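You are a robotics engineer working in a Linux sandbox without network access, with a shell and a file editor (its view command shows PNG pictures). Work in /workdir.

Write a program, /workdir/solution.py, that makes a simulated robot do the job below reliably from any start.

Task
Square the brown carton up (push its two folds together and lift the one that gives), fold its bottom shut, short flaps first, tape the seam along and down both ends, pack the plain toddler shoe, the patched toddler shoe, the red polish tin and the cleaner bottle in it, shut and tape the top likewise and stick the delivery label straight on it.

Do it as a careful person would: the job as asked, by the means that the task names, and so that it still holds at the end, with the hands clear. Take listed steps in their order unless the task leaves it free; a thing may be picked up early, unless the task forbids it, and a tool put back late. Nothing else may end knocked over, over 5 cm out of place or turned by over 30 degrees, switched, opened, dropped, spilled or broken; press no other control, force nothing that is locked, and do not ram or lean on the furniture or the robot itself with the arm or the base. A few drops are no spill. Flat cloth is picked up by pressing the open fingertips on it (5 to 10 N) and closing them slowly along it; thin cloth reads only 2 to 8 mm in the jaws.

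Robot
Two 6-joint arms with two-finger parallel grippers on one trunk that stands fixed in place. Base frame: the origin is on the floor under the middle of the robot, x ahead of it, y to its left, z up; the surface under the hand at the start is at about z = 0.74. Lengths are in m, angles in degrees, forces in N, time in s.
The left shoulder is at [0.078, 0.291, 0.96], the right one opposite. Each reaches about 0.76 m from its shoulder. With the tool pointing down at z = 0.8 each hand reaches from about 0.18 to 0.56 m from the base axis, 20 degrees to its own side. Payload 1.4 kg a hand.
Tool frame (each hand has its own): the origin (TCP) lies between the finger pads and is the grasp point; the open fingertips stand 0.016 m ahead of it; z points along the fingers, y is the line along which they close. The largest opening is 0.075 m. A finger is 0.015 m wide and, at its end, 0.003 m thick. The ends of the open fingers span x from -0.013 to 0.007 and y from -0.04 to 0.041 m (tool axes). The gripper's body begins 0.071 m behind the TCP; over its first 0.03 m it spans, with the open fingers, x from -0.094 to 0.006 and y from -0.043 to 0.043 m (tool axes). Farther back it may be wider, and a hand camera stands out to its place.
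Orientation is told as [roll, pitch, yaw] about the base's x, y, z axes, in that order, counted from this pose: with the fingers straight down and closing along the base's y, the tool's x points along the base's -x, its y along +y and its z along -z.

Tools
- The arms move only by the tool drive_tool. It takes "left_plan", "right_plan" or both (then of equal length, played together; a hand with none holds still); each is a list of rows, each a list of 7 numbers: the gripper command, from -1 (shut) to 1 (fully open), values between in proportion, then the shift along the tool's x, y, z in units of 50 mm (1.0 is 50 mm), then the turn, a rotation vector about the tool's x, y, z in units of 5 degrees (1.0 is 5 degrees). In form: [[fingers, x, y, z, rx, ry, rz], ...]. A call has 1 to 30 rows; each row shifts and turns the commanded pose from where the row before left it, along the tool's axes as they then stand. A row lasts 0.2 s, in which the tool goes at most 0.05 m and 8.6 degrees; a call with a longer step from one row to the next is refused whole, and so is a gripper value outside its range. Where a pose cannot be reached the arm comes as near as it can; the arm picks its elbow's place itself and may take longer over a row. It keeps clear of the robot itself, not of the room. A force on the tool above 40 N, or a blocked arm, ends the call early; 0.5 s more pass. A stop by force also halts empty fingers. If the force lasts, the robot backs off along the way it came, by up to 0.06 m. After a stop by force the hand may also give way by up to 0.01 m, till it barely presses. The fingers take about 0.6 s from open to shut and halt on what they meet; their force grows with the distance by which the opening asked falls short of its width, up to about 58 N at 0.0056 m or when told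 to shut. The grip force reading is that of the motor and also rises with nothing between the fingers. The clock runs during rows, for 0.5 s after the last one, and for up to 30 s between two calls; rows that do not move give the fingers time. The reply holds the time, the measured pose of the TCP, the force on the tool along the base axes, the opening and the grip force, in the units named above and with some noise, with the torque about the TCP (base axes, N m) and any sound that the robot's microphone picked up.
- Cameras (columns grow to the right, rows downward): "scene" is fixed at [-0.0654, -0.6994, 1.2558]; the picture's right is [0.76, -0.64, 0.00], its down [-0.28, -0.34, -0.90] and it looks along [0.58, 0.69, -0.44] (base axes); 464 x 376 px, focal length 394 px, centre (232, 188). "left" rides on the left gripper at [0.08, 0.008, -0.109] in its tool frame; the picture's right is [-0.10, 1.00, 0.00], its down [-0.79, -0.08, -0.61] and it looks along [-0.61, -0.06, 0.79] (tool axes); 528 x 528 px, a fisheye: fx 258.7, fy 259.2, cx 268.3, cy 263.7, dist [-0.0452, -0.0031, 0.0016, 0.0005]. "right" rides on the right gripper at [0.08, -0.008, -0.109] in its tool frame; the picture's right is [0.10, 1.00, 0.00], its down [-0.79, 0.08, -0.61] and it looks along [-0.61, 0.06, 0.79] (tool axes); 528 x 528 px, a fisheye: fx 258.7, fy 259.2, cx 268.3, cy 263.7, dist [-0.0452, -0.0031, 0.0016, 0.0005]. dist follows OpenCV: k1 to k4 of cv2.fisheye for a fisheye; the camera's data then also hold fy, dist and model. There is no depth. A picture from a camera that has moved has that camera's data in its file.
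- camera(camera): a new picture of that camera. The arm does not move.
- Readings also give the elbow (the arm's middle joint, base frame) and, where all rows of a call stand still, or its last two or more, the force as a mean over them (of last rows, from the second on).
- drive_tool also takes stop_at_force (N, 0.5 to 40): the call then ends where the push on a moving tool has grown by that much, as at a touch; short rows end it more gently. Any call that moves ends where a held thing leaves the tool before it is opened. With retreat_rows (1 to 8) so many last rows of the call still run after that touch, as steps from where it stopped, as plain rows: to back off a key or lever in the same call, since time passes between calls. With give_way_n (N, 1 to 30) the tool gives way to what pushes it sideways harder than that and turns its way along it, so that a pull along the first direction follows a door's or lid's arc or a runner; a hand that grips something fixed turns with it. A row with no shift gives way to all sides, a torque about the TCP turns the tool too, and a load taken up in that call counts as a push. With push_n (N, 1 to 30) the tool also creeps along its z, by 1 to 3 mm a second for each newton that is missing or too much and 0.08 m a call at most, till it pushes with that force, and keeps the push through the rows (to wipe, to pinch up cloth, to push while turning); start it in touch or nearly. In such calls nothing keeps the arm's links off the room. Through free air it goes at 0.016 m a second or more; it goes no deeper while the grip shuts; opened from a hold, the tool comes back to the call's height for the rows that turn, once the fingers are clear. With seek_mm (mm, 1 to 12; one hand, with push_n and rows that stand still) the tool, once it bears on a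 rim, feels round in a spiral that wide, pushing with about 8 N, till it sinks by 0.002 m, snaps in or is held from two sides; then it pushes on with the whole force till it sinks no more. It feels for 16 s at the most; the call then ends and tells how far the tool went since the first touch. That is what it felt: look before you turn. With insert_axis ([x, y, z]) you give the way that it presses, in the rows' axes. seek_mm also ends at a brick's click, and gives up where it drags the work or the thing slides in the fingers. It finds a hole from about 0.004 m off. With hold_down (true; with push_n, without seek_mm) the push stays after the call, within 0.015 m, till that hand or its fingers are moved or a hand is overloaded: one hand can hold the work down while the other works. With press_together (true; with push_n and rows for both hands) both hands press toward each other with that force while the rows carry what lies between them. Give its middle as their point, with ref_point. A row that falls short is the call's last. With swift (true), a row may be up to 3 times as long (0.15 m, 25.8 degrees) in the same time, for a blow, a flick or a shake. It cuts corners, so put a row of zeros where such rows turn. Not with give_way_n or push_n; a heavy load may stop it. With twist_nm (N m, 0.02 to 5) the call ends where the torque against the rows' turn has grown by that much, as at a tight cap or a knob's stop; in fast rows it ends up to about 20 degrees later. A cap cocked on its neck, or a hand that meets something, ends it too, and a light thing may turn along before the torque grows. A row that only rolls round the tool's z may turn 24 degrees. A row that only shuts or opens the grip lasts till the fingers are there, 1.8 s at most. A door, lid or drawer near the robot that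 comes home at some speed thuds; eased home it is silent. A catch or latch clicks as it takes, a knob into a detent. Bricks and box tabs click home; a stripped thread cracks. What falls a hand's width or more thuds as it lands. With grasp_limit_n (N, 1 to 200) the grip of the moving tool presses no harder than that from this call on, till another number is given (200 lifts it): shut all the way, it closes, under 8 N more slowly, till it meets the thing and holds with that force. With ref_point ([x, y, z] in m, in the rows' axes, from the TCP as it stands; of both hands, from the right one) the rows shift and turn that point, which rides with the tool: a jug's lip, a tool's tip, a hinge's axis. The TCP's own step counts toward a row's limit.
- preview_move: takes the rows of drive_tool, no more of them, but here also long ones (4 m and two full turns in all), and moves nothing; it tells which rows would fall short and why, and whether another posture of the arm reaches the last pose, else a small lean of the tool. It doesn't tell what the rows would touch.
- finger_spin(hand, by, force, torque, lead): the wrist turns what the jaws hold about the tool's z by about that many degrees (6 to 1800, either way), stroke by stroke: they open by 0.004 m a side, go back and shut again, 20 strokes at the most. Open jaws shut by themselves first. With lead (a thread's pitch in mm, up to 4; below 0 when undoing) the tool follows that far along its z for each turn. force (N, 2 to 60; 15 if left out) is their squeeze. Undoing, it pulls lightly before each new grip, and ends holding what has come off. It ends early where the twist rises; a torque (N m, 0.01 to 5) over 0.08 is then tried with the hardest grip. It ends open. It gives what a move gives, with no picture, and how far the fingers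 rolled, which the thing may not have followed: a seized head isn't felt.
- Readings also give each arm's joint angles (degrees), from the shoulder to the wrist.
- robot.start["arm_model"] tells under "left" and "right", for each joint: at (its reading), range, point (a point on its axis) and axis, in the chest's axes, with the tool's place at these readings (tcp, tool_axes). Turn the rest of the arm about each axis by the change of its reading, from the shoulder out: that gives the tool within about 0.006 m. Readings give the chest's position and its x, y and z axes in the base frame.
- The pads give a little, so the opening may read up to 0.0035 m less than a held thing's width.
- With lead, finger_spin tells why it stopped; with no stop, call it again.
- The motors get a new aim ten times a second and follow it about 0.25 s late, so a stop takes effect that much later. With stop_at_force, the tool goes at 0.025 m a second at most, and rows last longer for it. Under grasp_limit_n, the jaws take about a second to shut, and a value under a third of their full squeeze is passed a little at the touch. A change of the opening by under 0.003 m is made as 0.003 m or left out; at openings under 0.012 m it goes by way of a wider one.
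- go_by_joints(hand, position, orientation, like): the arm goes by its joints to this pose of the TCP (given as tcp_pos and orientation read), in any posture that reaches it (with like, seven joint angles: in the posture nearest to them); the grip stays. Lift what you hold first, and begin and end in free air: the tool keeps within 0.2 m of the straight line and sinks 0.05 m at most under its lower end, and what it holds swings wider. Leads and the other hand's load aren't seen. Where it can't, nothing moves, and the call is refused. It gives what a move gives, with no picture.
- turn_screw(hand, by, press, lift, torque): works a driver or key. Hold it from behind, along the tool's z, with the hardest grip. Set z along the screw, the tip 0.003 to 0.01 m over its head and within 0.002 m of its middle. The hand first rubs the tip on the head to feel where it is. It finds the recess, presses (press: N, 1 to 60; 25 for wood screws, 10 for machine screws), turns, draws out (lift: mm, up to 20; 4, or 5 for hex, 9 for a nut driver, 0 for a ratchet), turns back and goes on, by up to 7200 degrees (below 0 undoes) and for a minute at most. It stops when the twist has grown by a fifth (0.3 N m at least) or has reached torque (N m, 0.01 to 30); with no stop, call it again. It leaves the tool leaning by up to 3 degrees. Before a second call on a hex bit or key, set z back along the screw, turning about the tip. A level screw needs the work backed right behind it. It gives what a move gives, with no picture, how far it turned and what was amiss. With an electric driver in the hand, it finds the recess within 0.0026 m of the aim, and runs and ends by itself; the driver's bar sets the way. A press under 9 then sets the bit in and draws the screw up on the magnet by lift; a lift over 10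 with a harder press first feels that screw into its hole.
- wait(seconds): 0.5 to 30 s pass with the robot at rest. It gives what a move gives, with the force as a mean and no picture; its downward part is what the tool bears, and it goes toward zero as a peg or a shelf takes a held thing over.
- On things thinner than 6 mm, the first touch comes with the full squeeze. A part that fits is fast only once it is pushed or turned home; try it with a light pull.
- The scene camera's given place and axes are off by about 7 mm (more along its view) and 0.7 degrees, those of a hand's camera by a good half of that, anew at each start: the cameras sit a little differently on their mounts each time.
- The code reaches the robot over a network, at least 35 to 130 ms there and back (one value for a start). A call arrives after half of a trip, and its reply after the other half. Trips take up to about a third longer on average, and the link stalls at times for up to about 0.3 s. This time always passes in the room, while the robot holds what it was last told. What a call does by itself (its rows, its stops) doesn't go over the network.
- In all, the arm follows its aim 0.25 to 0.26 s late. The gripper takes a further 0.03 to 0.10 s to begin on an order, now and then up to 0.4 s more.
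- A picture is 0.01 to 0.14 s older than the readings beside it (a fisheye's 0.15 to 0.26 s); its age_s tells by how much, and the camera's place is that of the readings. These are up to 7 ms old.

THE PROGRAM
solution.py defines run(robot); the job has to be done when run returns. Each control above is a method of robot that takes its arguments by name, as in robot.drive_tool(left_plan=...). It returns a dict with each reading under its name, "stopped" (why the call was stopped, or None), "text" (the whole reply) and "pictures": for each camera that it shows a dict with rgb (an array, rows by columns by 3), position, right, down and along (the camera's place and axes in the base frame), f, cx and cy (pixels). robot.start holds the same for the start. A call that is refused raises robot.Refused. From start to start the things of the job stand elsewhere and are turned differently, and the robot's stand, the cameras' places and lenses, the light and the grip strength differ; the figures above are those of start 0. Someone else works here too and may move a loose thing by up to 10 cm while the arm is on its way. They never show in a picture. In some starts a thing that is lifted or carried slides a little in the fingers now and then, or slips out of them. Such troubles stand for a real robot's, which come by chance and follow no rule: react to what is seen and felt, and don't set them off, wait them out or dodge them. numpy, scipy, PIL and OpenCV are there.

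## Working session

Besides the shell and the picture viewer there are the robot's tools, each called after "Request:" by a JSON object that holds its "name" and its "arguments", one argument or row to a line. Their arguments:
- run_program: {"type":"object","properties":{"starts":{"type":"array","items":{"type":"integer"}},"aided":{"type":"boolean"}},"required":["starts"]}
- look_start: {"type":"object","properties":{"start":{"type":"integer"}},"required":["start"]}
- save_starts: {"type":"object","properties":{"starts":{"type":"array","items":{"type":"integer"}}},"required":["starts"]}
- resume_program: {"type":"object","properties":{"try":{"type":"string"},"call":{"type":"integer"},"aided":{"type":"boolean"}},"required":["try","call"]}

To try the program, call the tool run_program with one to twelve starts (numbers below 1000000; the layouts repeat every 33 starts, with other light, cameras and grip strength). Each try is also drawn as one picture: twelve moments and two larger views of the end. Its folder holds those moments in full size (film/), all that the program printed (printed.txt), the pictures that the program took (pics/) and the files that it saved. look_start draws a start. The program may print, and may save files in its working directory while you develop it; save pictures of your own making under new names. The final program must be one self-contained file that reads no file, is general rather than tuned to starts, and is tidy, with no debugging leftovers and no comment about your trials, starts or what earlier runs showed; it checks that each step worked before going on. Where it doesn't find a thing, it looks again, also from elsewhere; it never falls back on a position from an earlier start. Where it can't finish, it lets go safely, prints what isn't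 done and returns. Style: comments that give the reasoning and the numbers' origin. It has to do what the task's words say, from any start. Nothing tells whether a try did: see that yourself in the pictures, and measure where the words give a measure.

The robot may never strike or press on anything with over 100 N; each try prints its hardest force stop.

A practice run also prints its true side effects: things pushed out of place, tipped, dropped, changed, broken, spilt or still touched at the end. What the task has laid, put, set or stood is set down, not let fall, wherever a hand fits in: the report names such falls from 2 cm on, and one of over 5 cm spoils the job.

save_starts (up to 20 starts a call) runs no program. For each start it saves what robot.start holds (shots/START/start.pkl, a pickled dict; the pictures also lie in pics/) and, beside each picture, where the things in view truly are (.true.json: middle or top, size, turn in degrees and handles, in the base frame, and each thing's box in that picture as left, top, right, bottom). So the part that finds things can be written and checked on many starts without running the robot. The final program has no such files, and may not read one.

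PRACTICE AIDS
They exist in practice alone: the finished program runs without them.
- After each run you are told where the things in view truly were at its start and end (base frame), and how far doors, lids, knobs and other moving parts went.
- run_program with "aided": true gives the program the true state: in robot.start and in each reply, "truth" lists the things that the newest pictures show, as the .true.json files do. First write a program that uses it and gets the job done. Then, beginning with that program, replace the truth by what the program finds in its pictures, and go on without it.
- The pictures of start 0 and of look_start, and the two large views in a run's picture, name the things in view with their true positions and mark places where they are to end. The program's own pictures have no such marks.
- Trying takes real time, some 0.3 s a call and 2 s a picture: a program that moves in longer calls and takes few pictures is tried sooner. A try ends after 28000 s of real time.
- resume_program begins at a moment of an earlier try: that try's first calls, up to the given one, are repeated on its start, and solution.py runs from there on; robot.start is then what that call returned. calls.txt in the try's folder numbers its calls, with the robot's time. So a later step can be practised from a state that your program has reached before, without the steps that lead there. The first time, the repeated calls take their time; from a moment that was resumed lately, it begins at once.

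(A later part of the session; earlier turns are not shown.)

```bash
cd /workdir && ls && wc -l src/*.py && cat src/exp.py
```

```text
__pycache__
ba0.py
ba1.py
ba2.py
build.sh
dry.py
dumptrue.py
fitk.py
go.py
last.sh
lay.py
lg.sh
mont.py
o1.py
o2.py
o3.py
o4.py
o5.py
o6.py
o7.py
o8.py
pics
reach.py
runs
shape.py
shots
show.py
solution.py
src
start0
t1.py
t2.py
t3.py
v
vlib.py
zoom.py
   37 src/cam.py
   61 src/dev.py
   21 src/exp.py
  142 src/expbase.py
  134 src/kin.py
   41 src/probe1.py
   28 src/probe2.py
   23 src/probe3.py
   21 src/probe_base.py
    1 src/resume.py
  254 src/rig.py
   50 src/shape.py
  229 src/stages.py
 1042 total
def exp(spy, rig):
    def show(n):
        t = spy.truth[n]; log("   ", n, t["centre"], t.get("yaw"), t.get("tilt"))
    S = Pose((0.385,0.166,0.74), rot_z(2))
    G = S @ Pose((-0.03, 0.02, 0.034), FINGERS_DOWN)
    rig.fingers(left=0.03)
    rig.travel("left", G.shifted(0.06*UP)); rig.settle("left", times=1)
    rig.move(speed=0.02, stop_at_force=10, left=G); spy.camera(camera="left")
    rig.fingers(left=0, grasp_limit_n=20, rows=6); show("plain toddler shoe")
    rig.move(speed=0.05, rest=5, left=G.shifted(0.05*UP)); show("plain toddler shoe"); spy.camera(camera="left"); spy.camera(camera="scene")
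    rig.move(speed=0.05, left=G); rig.fingers(left=0.03); rig.move(speed=0.05, left=G.shifted(0.06*UP)); show("plain toddler shoe")
    L = Pose((0.565,0.185,0.815), rot_z(0))
    for pitch in (10,20,30):
        for cam in (1,-1):
            G = L @ Pose((-0.057+0.004,0,0), tool_axes(vec(cs(pitch)[0],0,-cs(pitch)[1]), vec(0,cam,0))); log(pitch, cam, margin("left",[G, Pose(G.at((0,0,-0.04)),G.r)]))
    pitch=12; G = L @ tipped(vec(-0.057+0.018,0,0), tool_axes(vec(cs(pitch)[0],0,-cs(pitch)[1]), vec(0,-1,0)))
    rig.blocks["goods"] = (Pose((0.39,0.15,0.76)), vec(0.08,0.15,0.022)); rig.blocks["feeder"] = (Pose((0.58,0.185,0.777)), vec(0.07,0.055,0.04))
    rig.fingers(left=0.024); rig.travel("left", G.shifted(vec(-0.04,0,0))); rig.settle("left"); spy.camera(camera="left")
    rig.move(speed=0.04, left=G); rig.settle("left", times=1); spy.camera(camera="left"); rig.fingers(left=0, rows=6); spy.camera(camera="left"); show("delivery label")
    for d in ((-0.02,0,0.005),(-0.05,0,0.015),(-0.10,0,0.05)):
        rig.move(speed=0.03, rest=2, left=G.shifted(vec(*d))); show("delivery label"); show("label feeder"); spy.camera(camera="left")
```

```bash
cd /workdir && cat src/kin.py src/cam.py src/rig.py
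```

```text
import functools
import math
import numpy as np
import cv2
from scipy import ndimage, optimize, spatial
from scipy.spatial.transform import Rotation

UP = np.array([0.0, 0.0, 1.0])
TABLE_Z = 0.74
HANDS = ("left", "right")
SIDE = {"left": 1.0, "right": -1.0}
FINGERS_DOWN = np.diag([-1.0, 1.0, -1.0])  # the tool's axes at orientation [0, 0, 0]


def vec(*a):
    return np.array(a, float)


def unit(v):
    v = np.asarray(v, float)
    return v / math.sqrt(v @ v)


def cross(a, b):
    return vec(a[1] * b[2] - a[2] * b[1], a[2] * b[0] - a[0] * b[2], a[0] * b[1] - a[1] * b[0])


def cs(deg):
    return math.cos(math.radians(deg)), math.sin(math.radians(deg))


def rot(axis, deg):
    x, y, z = unit(axis)
    c, s = cs(deg)
    k = 1 - c
    return np.array([[c + x * x * k, x * y * k - z * s, x * z * k + y * s],
                     [x * y * k + z * s, c + y * y * k, y * z * k - x * s],
                     [x * z * k - y * s, y * z * k + x * s, c + z * z * k]])


def rot_z(deg):
    return rot(UP, deg)


def wrap(deg):
    return (deg + 180.0) % 360.0 - 180.0


def heading(v):
    return math.degrees(math.atan2(v[1], v[0]))


def turn_between(r0, r1):
    """Rotation vector in degrees, in r0's axes, that takes r0 to r1."""
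    return np.degrees(Rotation.from_matrix(r0.T @ r1).as_rotvec())


def from_rpy(rpy):
    return Rotation.from_euler("xyz", rpy, degrees=True).as_matrix() @ FINGERS_DOWN


def to_rpy(r):
    return Rotation.from_matrix(r @ FINGERS_DOWN).as_euler("xyz", degrees=True)


def tool_axes(z, x):
    """Tool axes with the fingers along z and the camera's side (tool x) as near to x as may be."""
    z = unit(z)
    x = unit(np.asarray(x, float) - np.dot(x, z) * z)
    return np.column_stack([x, cross(z, x), z])


# Link lengths and joint ranges, read off robot.start["arm_model"].
SHOULDER_Z, SHOULDER_R, UPPER_ARM = 0.96, 0.02, 0.264
FOREARM = (0.245, 0.06)
WRIST_LINK, HAND_LENGTH, TCP_OFFSET = 0.074, 0.1663, 0.044
JOINT_LO = vec(-148, -88, 2, -88, 2, -118)
JOINT_HI = vec(173, 118, 175, 88, 178, 118)


def arm_base(hand):
    return vec(0.06, 0.3 * SIDE[hand], SHOULDER_Z)


def arm_frames(hand, q):
    """Points along the arm (shoulder, elbow, wrist pitch, wrist, TCP) and the tool's axes."""
    s, y = SIDE[hand], vec(0, 1, 0)
    r = rot_z(-s * q[0])
    shoulder = arm_base(hand) + r @ vec(SHOULDER_R, 0, 0)
    r = r @ rot(y, q[1])
    elbow = shoulder + r @ vec(0, 0, UPPER_ARM)
    r = r @ rot(y, q[2] - 90)
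    pitch = elbow + r @ vec(FOREARM[0], 0, FOREARM[1])
    r = r @ rot(y, q[3])
    wrist = pitch + r @ vec(WRIST_LINK, 0, 0)
    r = r @ rot_z(s * (q[4] - 90)) @ rot(vec(1, 0, 0), -s * q[5])
    tcp = wrist + r @ vec(HAND_LENGTH, 0, -TCP_OFFSET)
    return [shoulder, elbow, pitch, wrist, tcp], r @ np.array([[0, 0, 1.0], [0, 1, 0], [-1, 0, 0]])


def joints_for(hand, p, r):
    """Joint angles for a tool pose (elbow up, reaching forward), or None beyond the arm's length."""
    s = SIDE[hand]
    w = p - HAND_LENGTH * r[:, 2] - TCP_OFFSET * r[:, 0] - arm_base(hand)
    yaw = math.atan2(w[1], w[0])
    c, n = math.cos(yaw), math.sin(yaw)
    local = np.array([[c, n, 0], [-n, c, 0], [0, 0, 1.0]]) @ r
    z = local[:, 2]
    pitch = math.atan2(-z[2], z[0])
    if pitch < -math.pi / 2:
        pitch += 2 * math.pi
    swing = math.asin(max(-1.0, min(1.0, z[1])))
    out = math.hypot(w[0], w[1]) - SHOULDER_R - WRIST_LINK * math.cos(pitch)
    high = w[2] + WRIST_LINK * math.sin(pitch)
    span, fore = math.hypot(out, high), math.hypot(*FOREARM)
    bend = (span ** 2 - UPPER_ARM ** 2 - fore ** 2) / (2 * UPPER_ARM * fore)
    if abs(bend) >= 1:
        return None
    bend = math.acos(bend)
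    q2 = math.atan2(out, high) - math.atan2(fore * math.sin(bend), UPPER_ARM + fore * math.cos(bend))
    q3 = bend + math.atan2(FOREARM[1], FOREARM[0])
    q4 = (pitch - q2 - q3 + 1.5 * math.pi) % (2 * math.pi) - math.pi
    below = vec(-math.sin(pitch), 0, -math.cos(pitch))
    roll = math.atan2(np.dot(cross(below, local[:, 0]), z), np.dot(below, local[:, 0]))
    return np.degrees([-s * yaw, q2, q3, q4, math.pi / 2 + s * swing, -s * roll])


def joint_margin(hand, p, r):
    """Degrees left to the nearest joint stop at a tool pose; below 0 where it is out of reach."""
    q = joints_for(hand, p, r)
    if q is None:
        return -90.0
    # The elbow is straight at 14 degrees, which is a stop of its own.
    return float(min(np.min(q - JOINT_LO), np.min(JOINT_HI - q), (q[2] - 20) / 2))


class Picture:
    """A picture with its camera's lens and pose: maps between pixels and places."""

    def __init__(self, data):
        self.rgb = np.asarray(data["rgb"])
        self.p = np.array(data["position"], float)
        u, _, vt = np.linalg.svd(np.column_stack([data["right"], data["down"], data["along"]]))
        self.r = u @ vt
        self.f = vec(data["f"], data.get("fy", data["f"]))
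        self.c = vec(data["cx"], data["cy"]) - 0.5
        self.k = np.array(data["dist"], float) if data.get("model") == "fisheye" else None

    def _bend(self, t):
        return t * (1 + sum(k * t ** (2 * i + 2) for i, k in enumerate(self.k)))

    def pixels(self, points):
        q = (np.asarray(points, float) - self.p) @ self.r
        if self.k is None:
            return q[..., :2] / np.maximum(q[..., 2:], 1e-6) * self.f + self.c
        out = np.maximum(np.linalg.norm(q[..., :2], axis=-1, keepdims=True), 1e-12)
        return q[..., :2] / out * self._bend(np.minimum(np.arctan2(out, q[..., 2:]), 1.6)) * self.f + self.c

    def rays(self, pixels):
        q = (np.asarray(pixels, float) - self.c) / self.f
        if self.k is None:
            d = np.concatenate([q, np.ones_like(q[..., :1])], axis=-1)
            return d / np.linalg.norm(d, axis=-1, keepdims=True) @ self.r.T
        out = np.maximum(np.linalg.norm(q, axis=-1, keepdims=True), 1e-12)
        grid = np.linspace(0, 1.6, 400)
        t = np.interp(out, self._bend(grid), grid)
        return np.concatenate([q / out * np.sin(t), np.cos(t)], axis=-1) @ self.r.T

    def on_level(self, pixels, z):
        d = self.rays(pixels)
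        return self.p + d * (z - self.p[2]) / np.minimum(d[..., 2:], -1e-3)


class Trouble(Exception):
    """A step did not work out."""


class Pose:
    """A place and axes in the base frame; for a hand also the force that it is to press with there."""

    def __init__(self, p, r=np.eye(3), push=(0, 0, 0)):
        self.p, self.r, self.push = np.array(p, float), np.array(r, float), np.array(push, float)

    def __matmul__(self, other):
        return Pose(self.at(other.p), self.r @ other.r, self.push)

    def at(self, local):
        return np.asarray(local, float) @ self.r.T + self.p

    def local(self, points):
        return (np.asarray(points, float) - self.p) @ self.r

    def inverse(self):
        return Pose(-self.r.T @ self.p, self.r.T)

    def shifted(self, by):
        return Pose(self.p + by, self.r, self.push)

    def pressing(self, push):
        return Pose(self.p, self.r, push)

    def toward(self, other, share):
        turn = Rotation.from_rotvec(np.radians(turn_between(self.r, other.r)) * share).as_matrix()
        return Pose(self.p + (other.p - self.p) * share, self.r @ turn, self.push + (other.push - self.push) * share)


def tool_pose(hand, q):
    points, r = arm_frames(hand, q)
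    return Pose(points[-1], r)


def give_under(hand, q, point, force):
    """Degrees by which each joint yields to a force on a point (tool frame) of the hand."""
    here = tool_pose(hand, q).at(point)
    levers = [(tool_pose(hand, q + 0.01 * step).at(point) - here) / math.radians(0.01) for step in np.eye(6)]
    return np.degrees(np.array(levers) @ force / JOINT_STIFFNESS)


def find_way(start, end, free):
    """Joint postures from start to end with free straight legs between them: two random trees, then short cuts."""
    if free(start, end):
        return [start, end]
    chance = np.random.default_rng(0)
    trees = [[[start]], [[end]]]  # each branch is the way from its root
    for turn in range(600):
        mine, theirs = trees[turn % 2], trees[1 - turn % 2]
        shares = chance.dirichlet((1, 1, 1))
        aim = shares @ [start, end, RAISED] + chance.normal(size=6) * (5 + turn / 15)
        aim = np.clip(aim, JOINT_LO + vec(6, 6, 30, 6, 6, 6), JOINT_HI - 6)
        branch = min(mine, key=lambda way: np.abs((way[-1] - aim) * SWEEP).sum())
        aim = branch[-1] + (aim - branch[-1]) * chance.uniform(0.2, 1)
        if not free(branch[-1], aim):
            continue
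        mine.append(branch + [aim])
        for facing in sorted(theirs, key=lambda way: np.abs((way[-1] - aim) * SWEEP).sum())[:2]:
            if free(aim, facing[-1]):
                way = (mine[-1] + facing[::-1])[::-1 if turn % 2 else 1]
                short = [0]
                while short[-1] < len(way) - 1:
                    short.append(next(i for i in range(len(way) - 1, short[-1], -1)
                                      if i == short[-1] + 1 or free(way[short[-1]], way[i])))
                return [way[i] for i in short]
    return None


OTHER = {"left": "right", "right": "left"}
SWEEP = np.radians(vec(0.55, 0.55, 0.45, 0.28, 0.2, 0.12))  # m that the hand goes, at most, for a degree of each joint
RAISED = vec(0, 0, 60, 60, 90, 0)  # a posture with the hand high over the table
JOINT_STIFFNESS = vec(300, 1000, 1000, 13, 16, 11)  # N m / rad: torque readings over the joints' lag
FINGERTIP = vec(-0.004, 0, 0.016)


class Rig:
    """Moves the hands through true poses: the joints' offsets and their give are taken out on the way."""

    def __init__(self, robot):
        self.robot = robot
        self.reply = robot.start
        self.offset = {h: np.zeros(6) for h in HANDS}
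        self.trim = {h: np.zeros(6) for h in HANDS}
        self.aim = {h: self.read_pose(h) for h in HANDS}
        self.goal = dict(self.aim)
        self.grip = {h: 1.0 for h in HANDS}
        self.load = {h: (0.0, FINGERTIP) for h in HANDS}  # the weight in the hand, and its middle
        self.point = {h: FINGERTIP for h in HANDS}  # where a push is applied
        self.held = {h: np.zeros((0, 4)) for h in HANDS}  # the shape of what the hand holds, as balls
        self.blocks = {"table": (Pose((0.5, 0, TABLE_Z - 0.1)), vec(2, 2, 0.1)),  # what travel keeps clear of
                       "stand": (Pose((-0.06, 0, 0.78)), vec(0.2, 0.45, 0.1))}

    def read_pose(self, hand):
        return Pose(self.reply[hand + "_tcp_pos"], from_rpy(self.reply[hand + "_orientation"]))

    def joints(self, hand):
        """The joint readings; the pose reading has more digits, so it is used where it can be."""
        read = self.read_pose(hand)
        q = joints_for(hand, read.p, read.r)
        return np.delete(self.reply[hand + "_joint angles"], 2) if q is None else q

    def pose(self, hand):
        """Where the hand truly is."""
        return tool_pose(hand, self.joints(hand) + self.offset[hand])

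    def force(self, hand):
        return np.array(self.reply.get(hand + "_mean force", self.reply[hand + "_ft_force"]), float)

    def opening(self, hand):
        return self.reply[hand + "_opening"]

    def _command(self, hand, goal):
        q = joints_for(hand, goal.p, goal.r)
        if q is not None:
            weight, middle = self.load[hand]
            lead = self.trim[hand] - self.offset[hand]
            if weight:
                lead = lead + give_under(hand, q, middle, weight * UP)
            if goal.push.any():
                lead = lead + give_under(hand, q, self.point[hand], goal.push)
            q = q + lead
        over = 90.0 if q is None else max(np.max(JOINT_LO + 0.3 - q), np.max(q - JOINT_HI + 0.3))
        if over > 8:
            raise Trouble(f"the {hand} hand cannot reach {np.round(goal.p, 3)} {q}")
        command = tool_pose(hand, q)
        if over > 0:
            # A few degrees beyond a wrist stop: keep the TCP's place and give up that much of the turn.
            for _ in range(6):
                held = tool_pose(hand, np.clip(q, JOINT_LO + 0.3, JOINT_HI - 0.3))
                near = joints_for(hand, command.p, held.r)
                q = q if near is None else near
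            self.over = max(getattr(self, "over", 0), over)
            return tool_pose(hand, np.clip(q, JOINT_LO + 0.3, JOINT_HI - 0.3))
        return command

    def move(self, speed=0.15, spin=35.0, rest=0, **named):
        """Drive one hand or both through lists of poses, in step; other names go to drive_tool.

        Returns why the move was stopped, or None.
        """
        paths = {h: named.pop(h) for h in HANDS if h in named}
        paths = {h: [self.goal[h]] + ([p] if isinstance(p, Pose) else list(p)) for h, p in paths.items()}
        legs = max(len(p) for p in paths.values()) - 1
        for path in paths.values():
            path += [path[-1]] * (legs + 1 - len(path))
        seconds = [max(max(np.linalg.norm(p[i + 1].p - p[i].p) / speed,
                           np.linalg.norm(turn_between(p[i].r, p[i + 1].r)) / spin,
                           np.linalg.norm(p[i + 1].push - p[i].push) / 10.0) for p in paths.values()) + 1e-6
                   for i in range(legs)]
        clock = np.concatenate([[0], np.cumsum(seconds)])
        places = np.interp(np.linspace(0, clock[-1], int(clock[-1] / 0.2) + 2)[1:], clock, np.arange(legs + 1))
        legs_at = np.minimum(places.astype(int), legs - 1)
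        aims = {h: [self._command(h, path[i].toward(path[i + 1], s - i)) for i, s in zip(legs_at, places)]
                for h, path in paths.items()}
        for h, path in paths.items():
            aims[h] += [aims[h][-1]] * rest
            self.goal[h] = path[-1]
        return self._play(aims, named)

    def _play(self, aims, options):
        # A row may go 50 mm and 8.6 degrees; longer ones are split, for both hands alike.
        rows = {h: [] for h in aims}
        for i in range(len(next(iter(aims.values())))):
            pairs = {h: (steps[i - 1] if i else self.aim[h], steps[i]) for h, steps in aims.items()}
            parts = 1 + int(max(max(np.linalg.norm(b.p - a.p) / 0.049, np.linalg.norm(turn_between(a.r, b.r)) / 8.4)
                                for a, b in pairs.values()))
            for h, (a, b) in pairs.items():
                rows[h] += [a.toward(b, (k + 1) / parts) for k in range(parts)]
        for first in range(0, len(next(iter(rows.values()))), 30):
            plans = {}
            for h, steps in rows.items():
                plans[h + "_plan"] = []
                for step in steps[first:first + 30]:
                    was = self.aim[h]
                    plans[h + "_plan"].append([self.grip[h], *(was.local(step.p) / 0.05).tolist(),
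                                               *(turn_between(was.r, step.r) / 5).tolist()])
                    self.aim[h] = step
            self.reply = self.robot.drive_tool(**plans, **options)
            why = self.reply["stopped"] or ("fell short" if "short" in self.reply["text"] else None)
            if why:
                # The controller has taken the places that both hands got to as their new aims.
                self.aim = {h: self.read_pose(h) for h in HANDS}
                self.goal.update({h: self.pose(h) for h in aims})
                return why
        return None

    def swing(self, **goals):
        """Free travel, straight in joint space, so that no joint passes its stop on the way."""
        paths = {}
        for h, goal in goals.items():
            self.trim[h] = np.zeros(6)
            now = self.goal[h]
            q0, q1 = joints_for(h, now.p, now.r), joints_for(h, goal.p, goal.r)
            if q1 is None:
                raise Trouble(f"the {h} hand cannot reach {np.round(goal.p, 3)}")
            paths[h] = [tool_pose(h, q0 + (q1 - q0) * s) for s in np.linspace(0, 1, 13)[1:]]
        return self.move(speed=0.21, spin=38.0, **paths)

    def balls(self, hand, q=None):
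        q = joints_for(hand, self.goal[hand].p, self.goal[hand].r) if q is None else q
        return balls_at(hand, q, (self.grip[hand] + 1) * 0.0375, self.held[hand])

    def travel(self, hand, goal, room=0.03, speed=0.21):
        """Free travel by the joints, round the known things and the other arm."""
        other = self.balls(OTHER[hand])

        def gaps(q):
            balls = self.balls(hand, q)
            return balls[0, :3], vec(gap_between(balls, other), *(gap_to_block(balls, *b) for b in self.blocks.values()))

        def clear(q):
            # Near either end less room will do, but it has to grow with the distance from there.
            tip, have = gaps(q)
            need = [gap - 0.003 + 0.3 * np.linalg.norm(tip - place) for place, gap in at_ends]
            return np.all(have >= np.minimum(room, np.min(need, axis=0)))

        def free(a, b):
            shares = np.linspace(0, 1, 2 + int(np.abs((b - a) * SWEEP).sum() / 0.02))[1:]
            return all(clear(a + (b - a) * k) for k in shares[np.argsort(abs(shares - 0.5))])

        self.trim[hand] = np.zeros(6)
        ends = [joints_for(hand, pose.p, pose.r) for pose in (self.goal[hand], goal)]
        if ends[1] is None:
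            raise Trouble(f"the {hand} hand cannot reach {np.round(goal.p, 3)}")
        at_ends = [gaps(q) for q in ends]
        way = find_way(*ends, free)
        if way is None:
            raise Trouble(f"the {hand} hand finds no free way to {np.round(goal.p, 3)}")
        poses = [tool_pose(hand, a + (b - a) * k) for a, b in zip(way, way[1:])
                 for k in np.linspace(0, 1, 2 + int(np.abs(b - a).max() / 5))[1:]]
        return self.move(speed=speed, spin=speed * 180, **{hand: poses})

    def settle(self, *hands, times=2):
        """In free air: lead the joints by what friction and sag have left them short of the goal."""
        for _ in range(times):
            for h in hands:
                miss = joints_for(h, self.goal[h].p, self.goal[h].r) - self.joints(h) - self.offset[h]
                self.trim[h] = np.clip(self.trim[h] + 0.8 * miss, -4, 4)
            self.move(**{h: self.goal[h] for h in hands})

    def fingers(self, rows=3, **named):
        """Set the openings (in m; 0 shuts) of one hand or both."""
        aims = {}
        for h in HANDS:
            if h in named:
                self.grip[h] = float(np.clip(named.pop(h) / 0.0375 - 1, -1, 1))
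                aims[h] = [self.aim[h]] * rows
        return self._play(aims, named)
```

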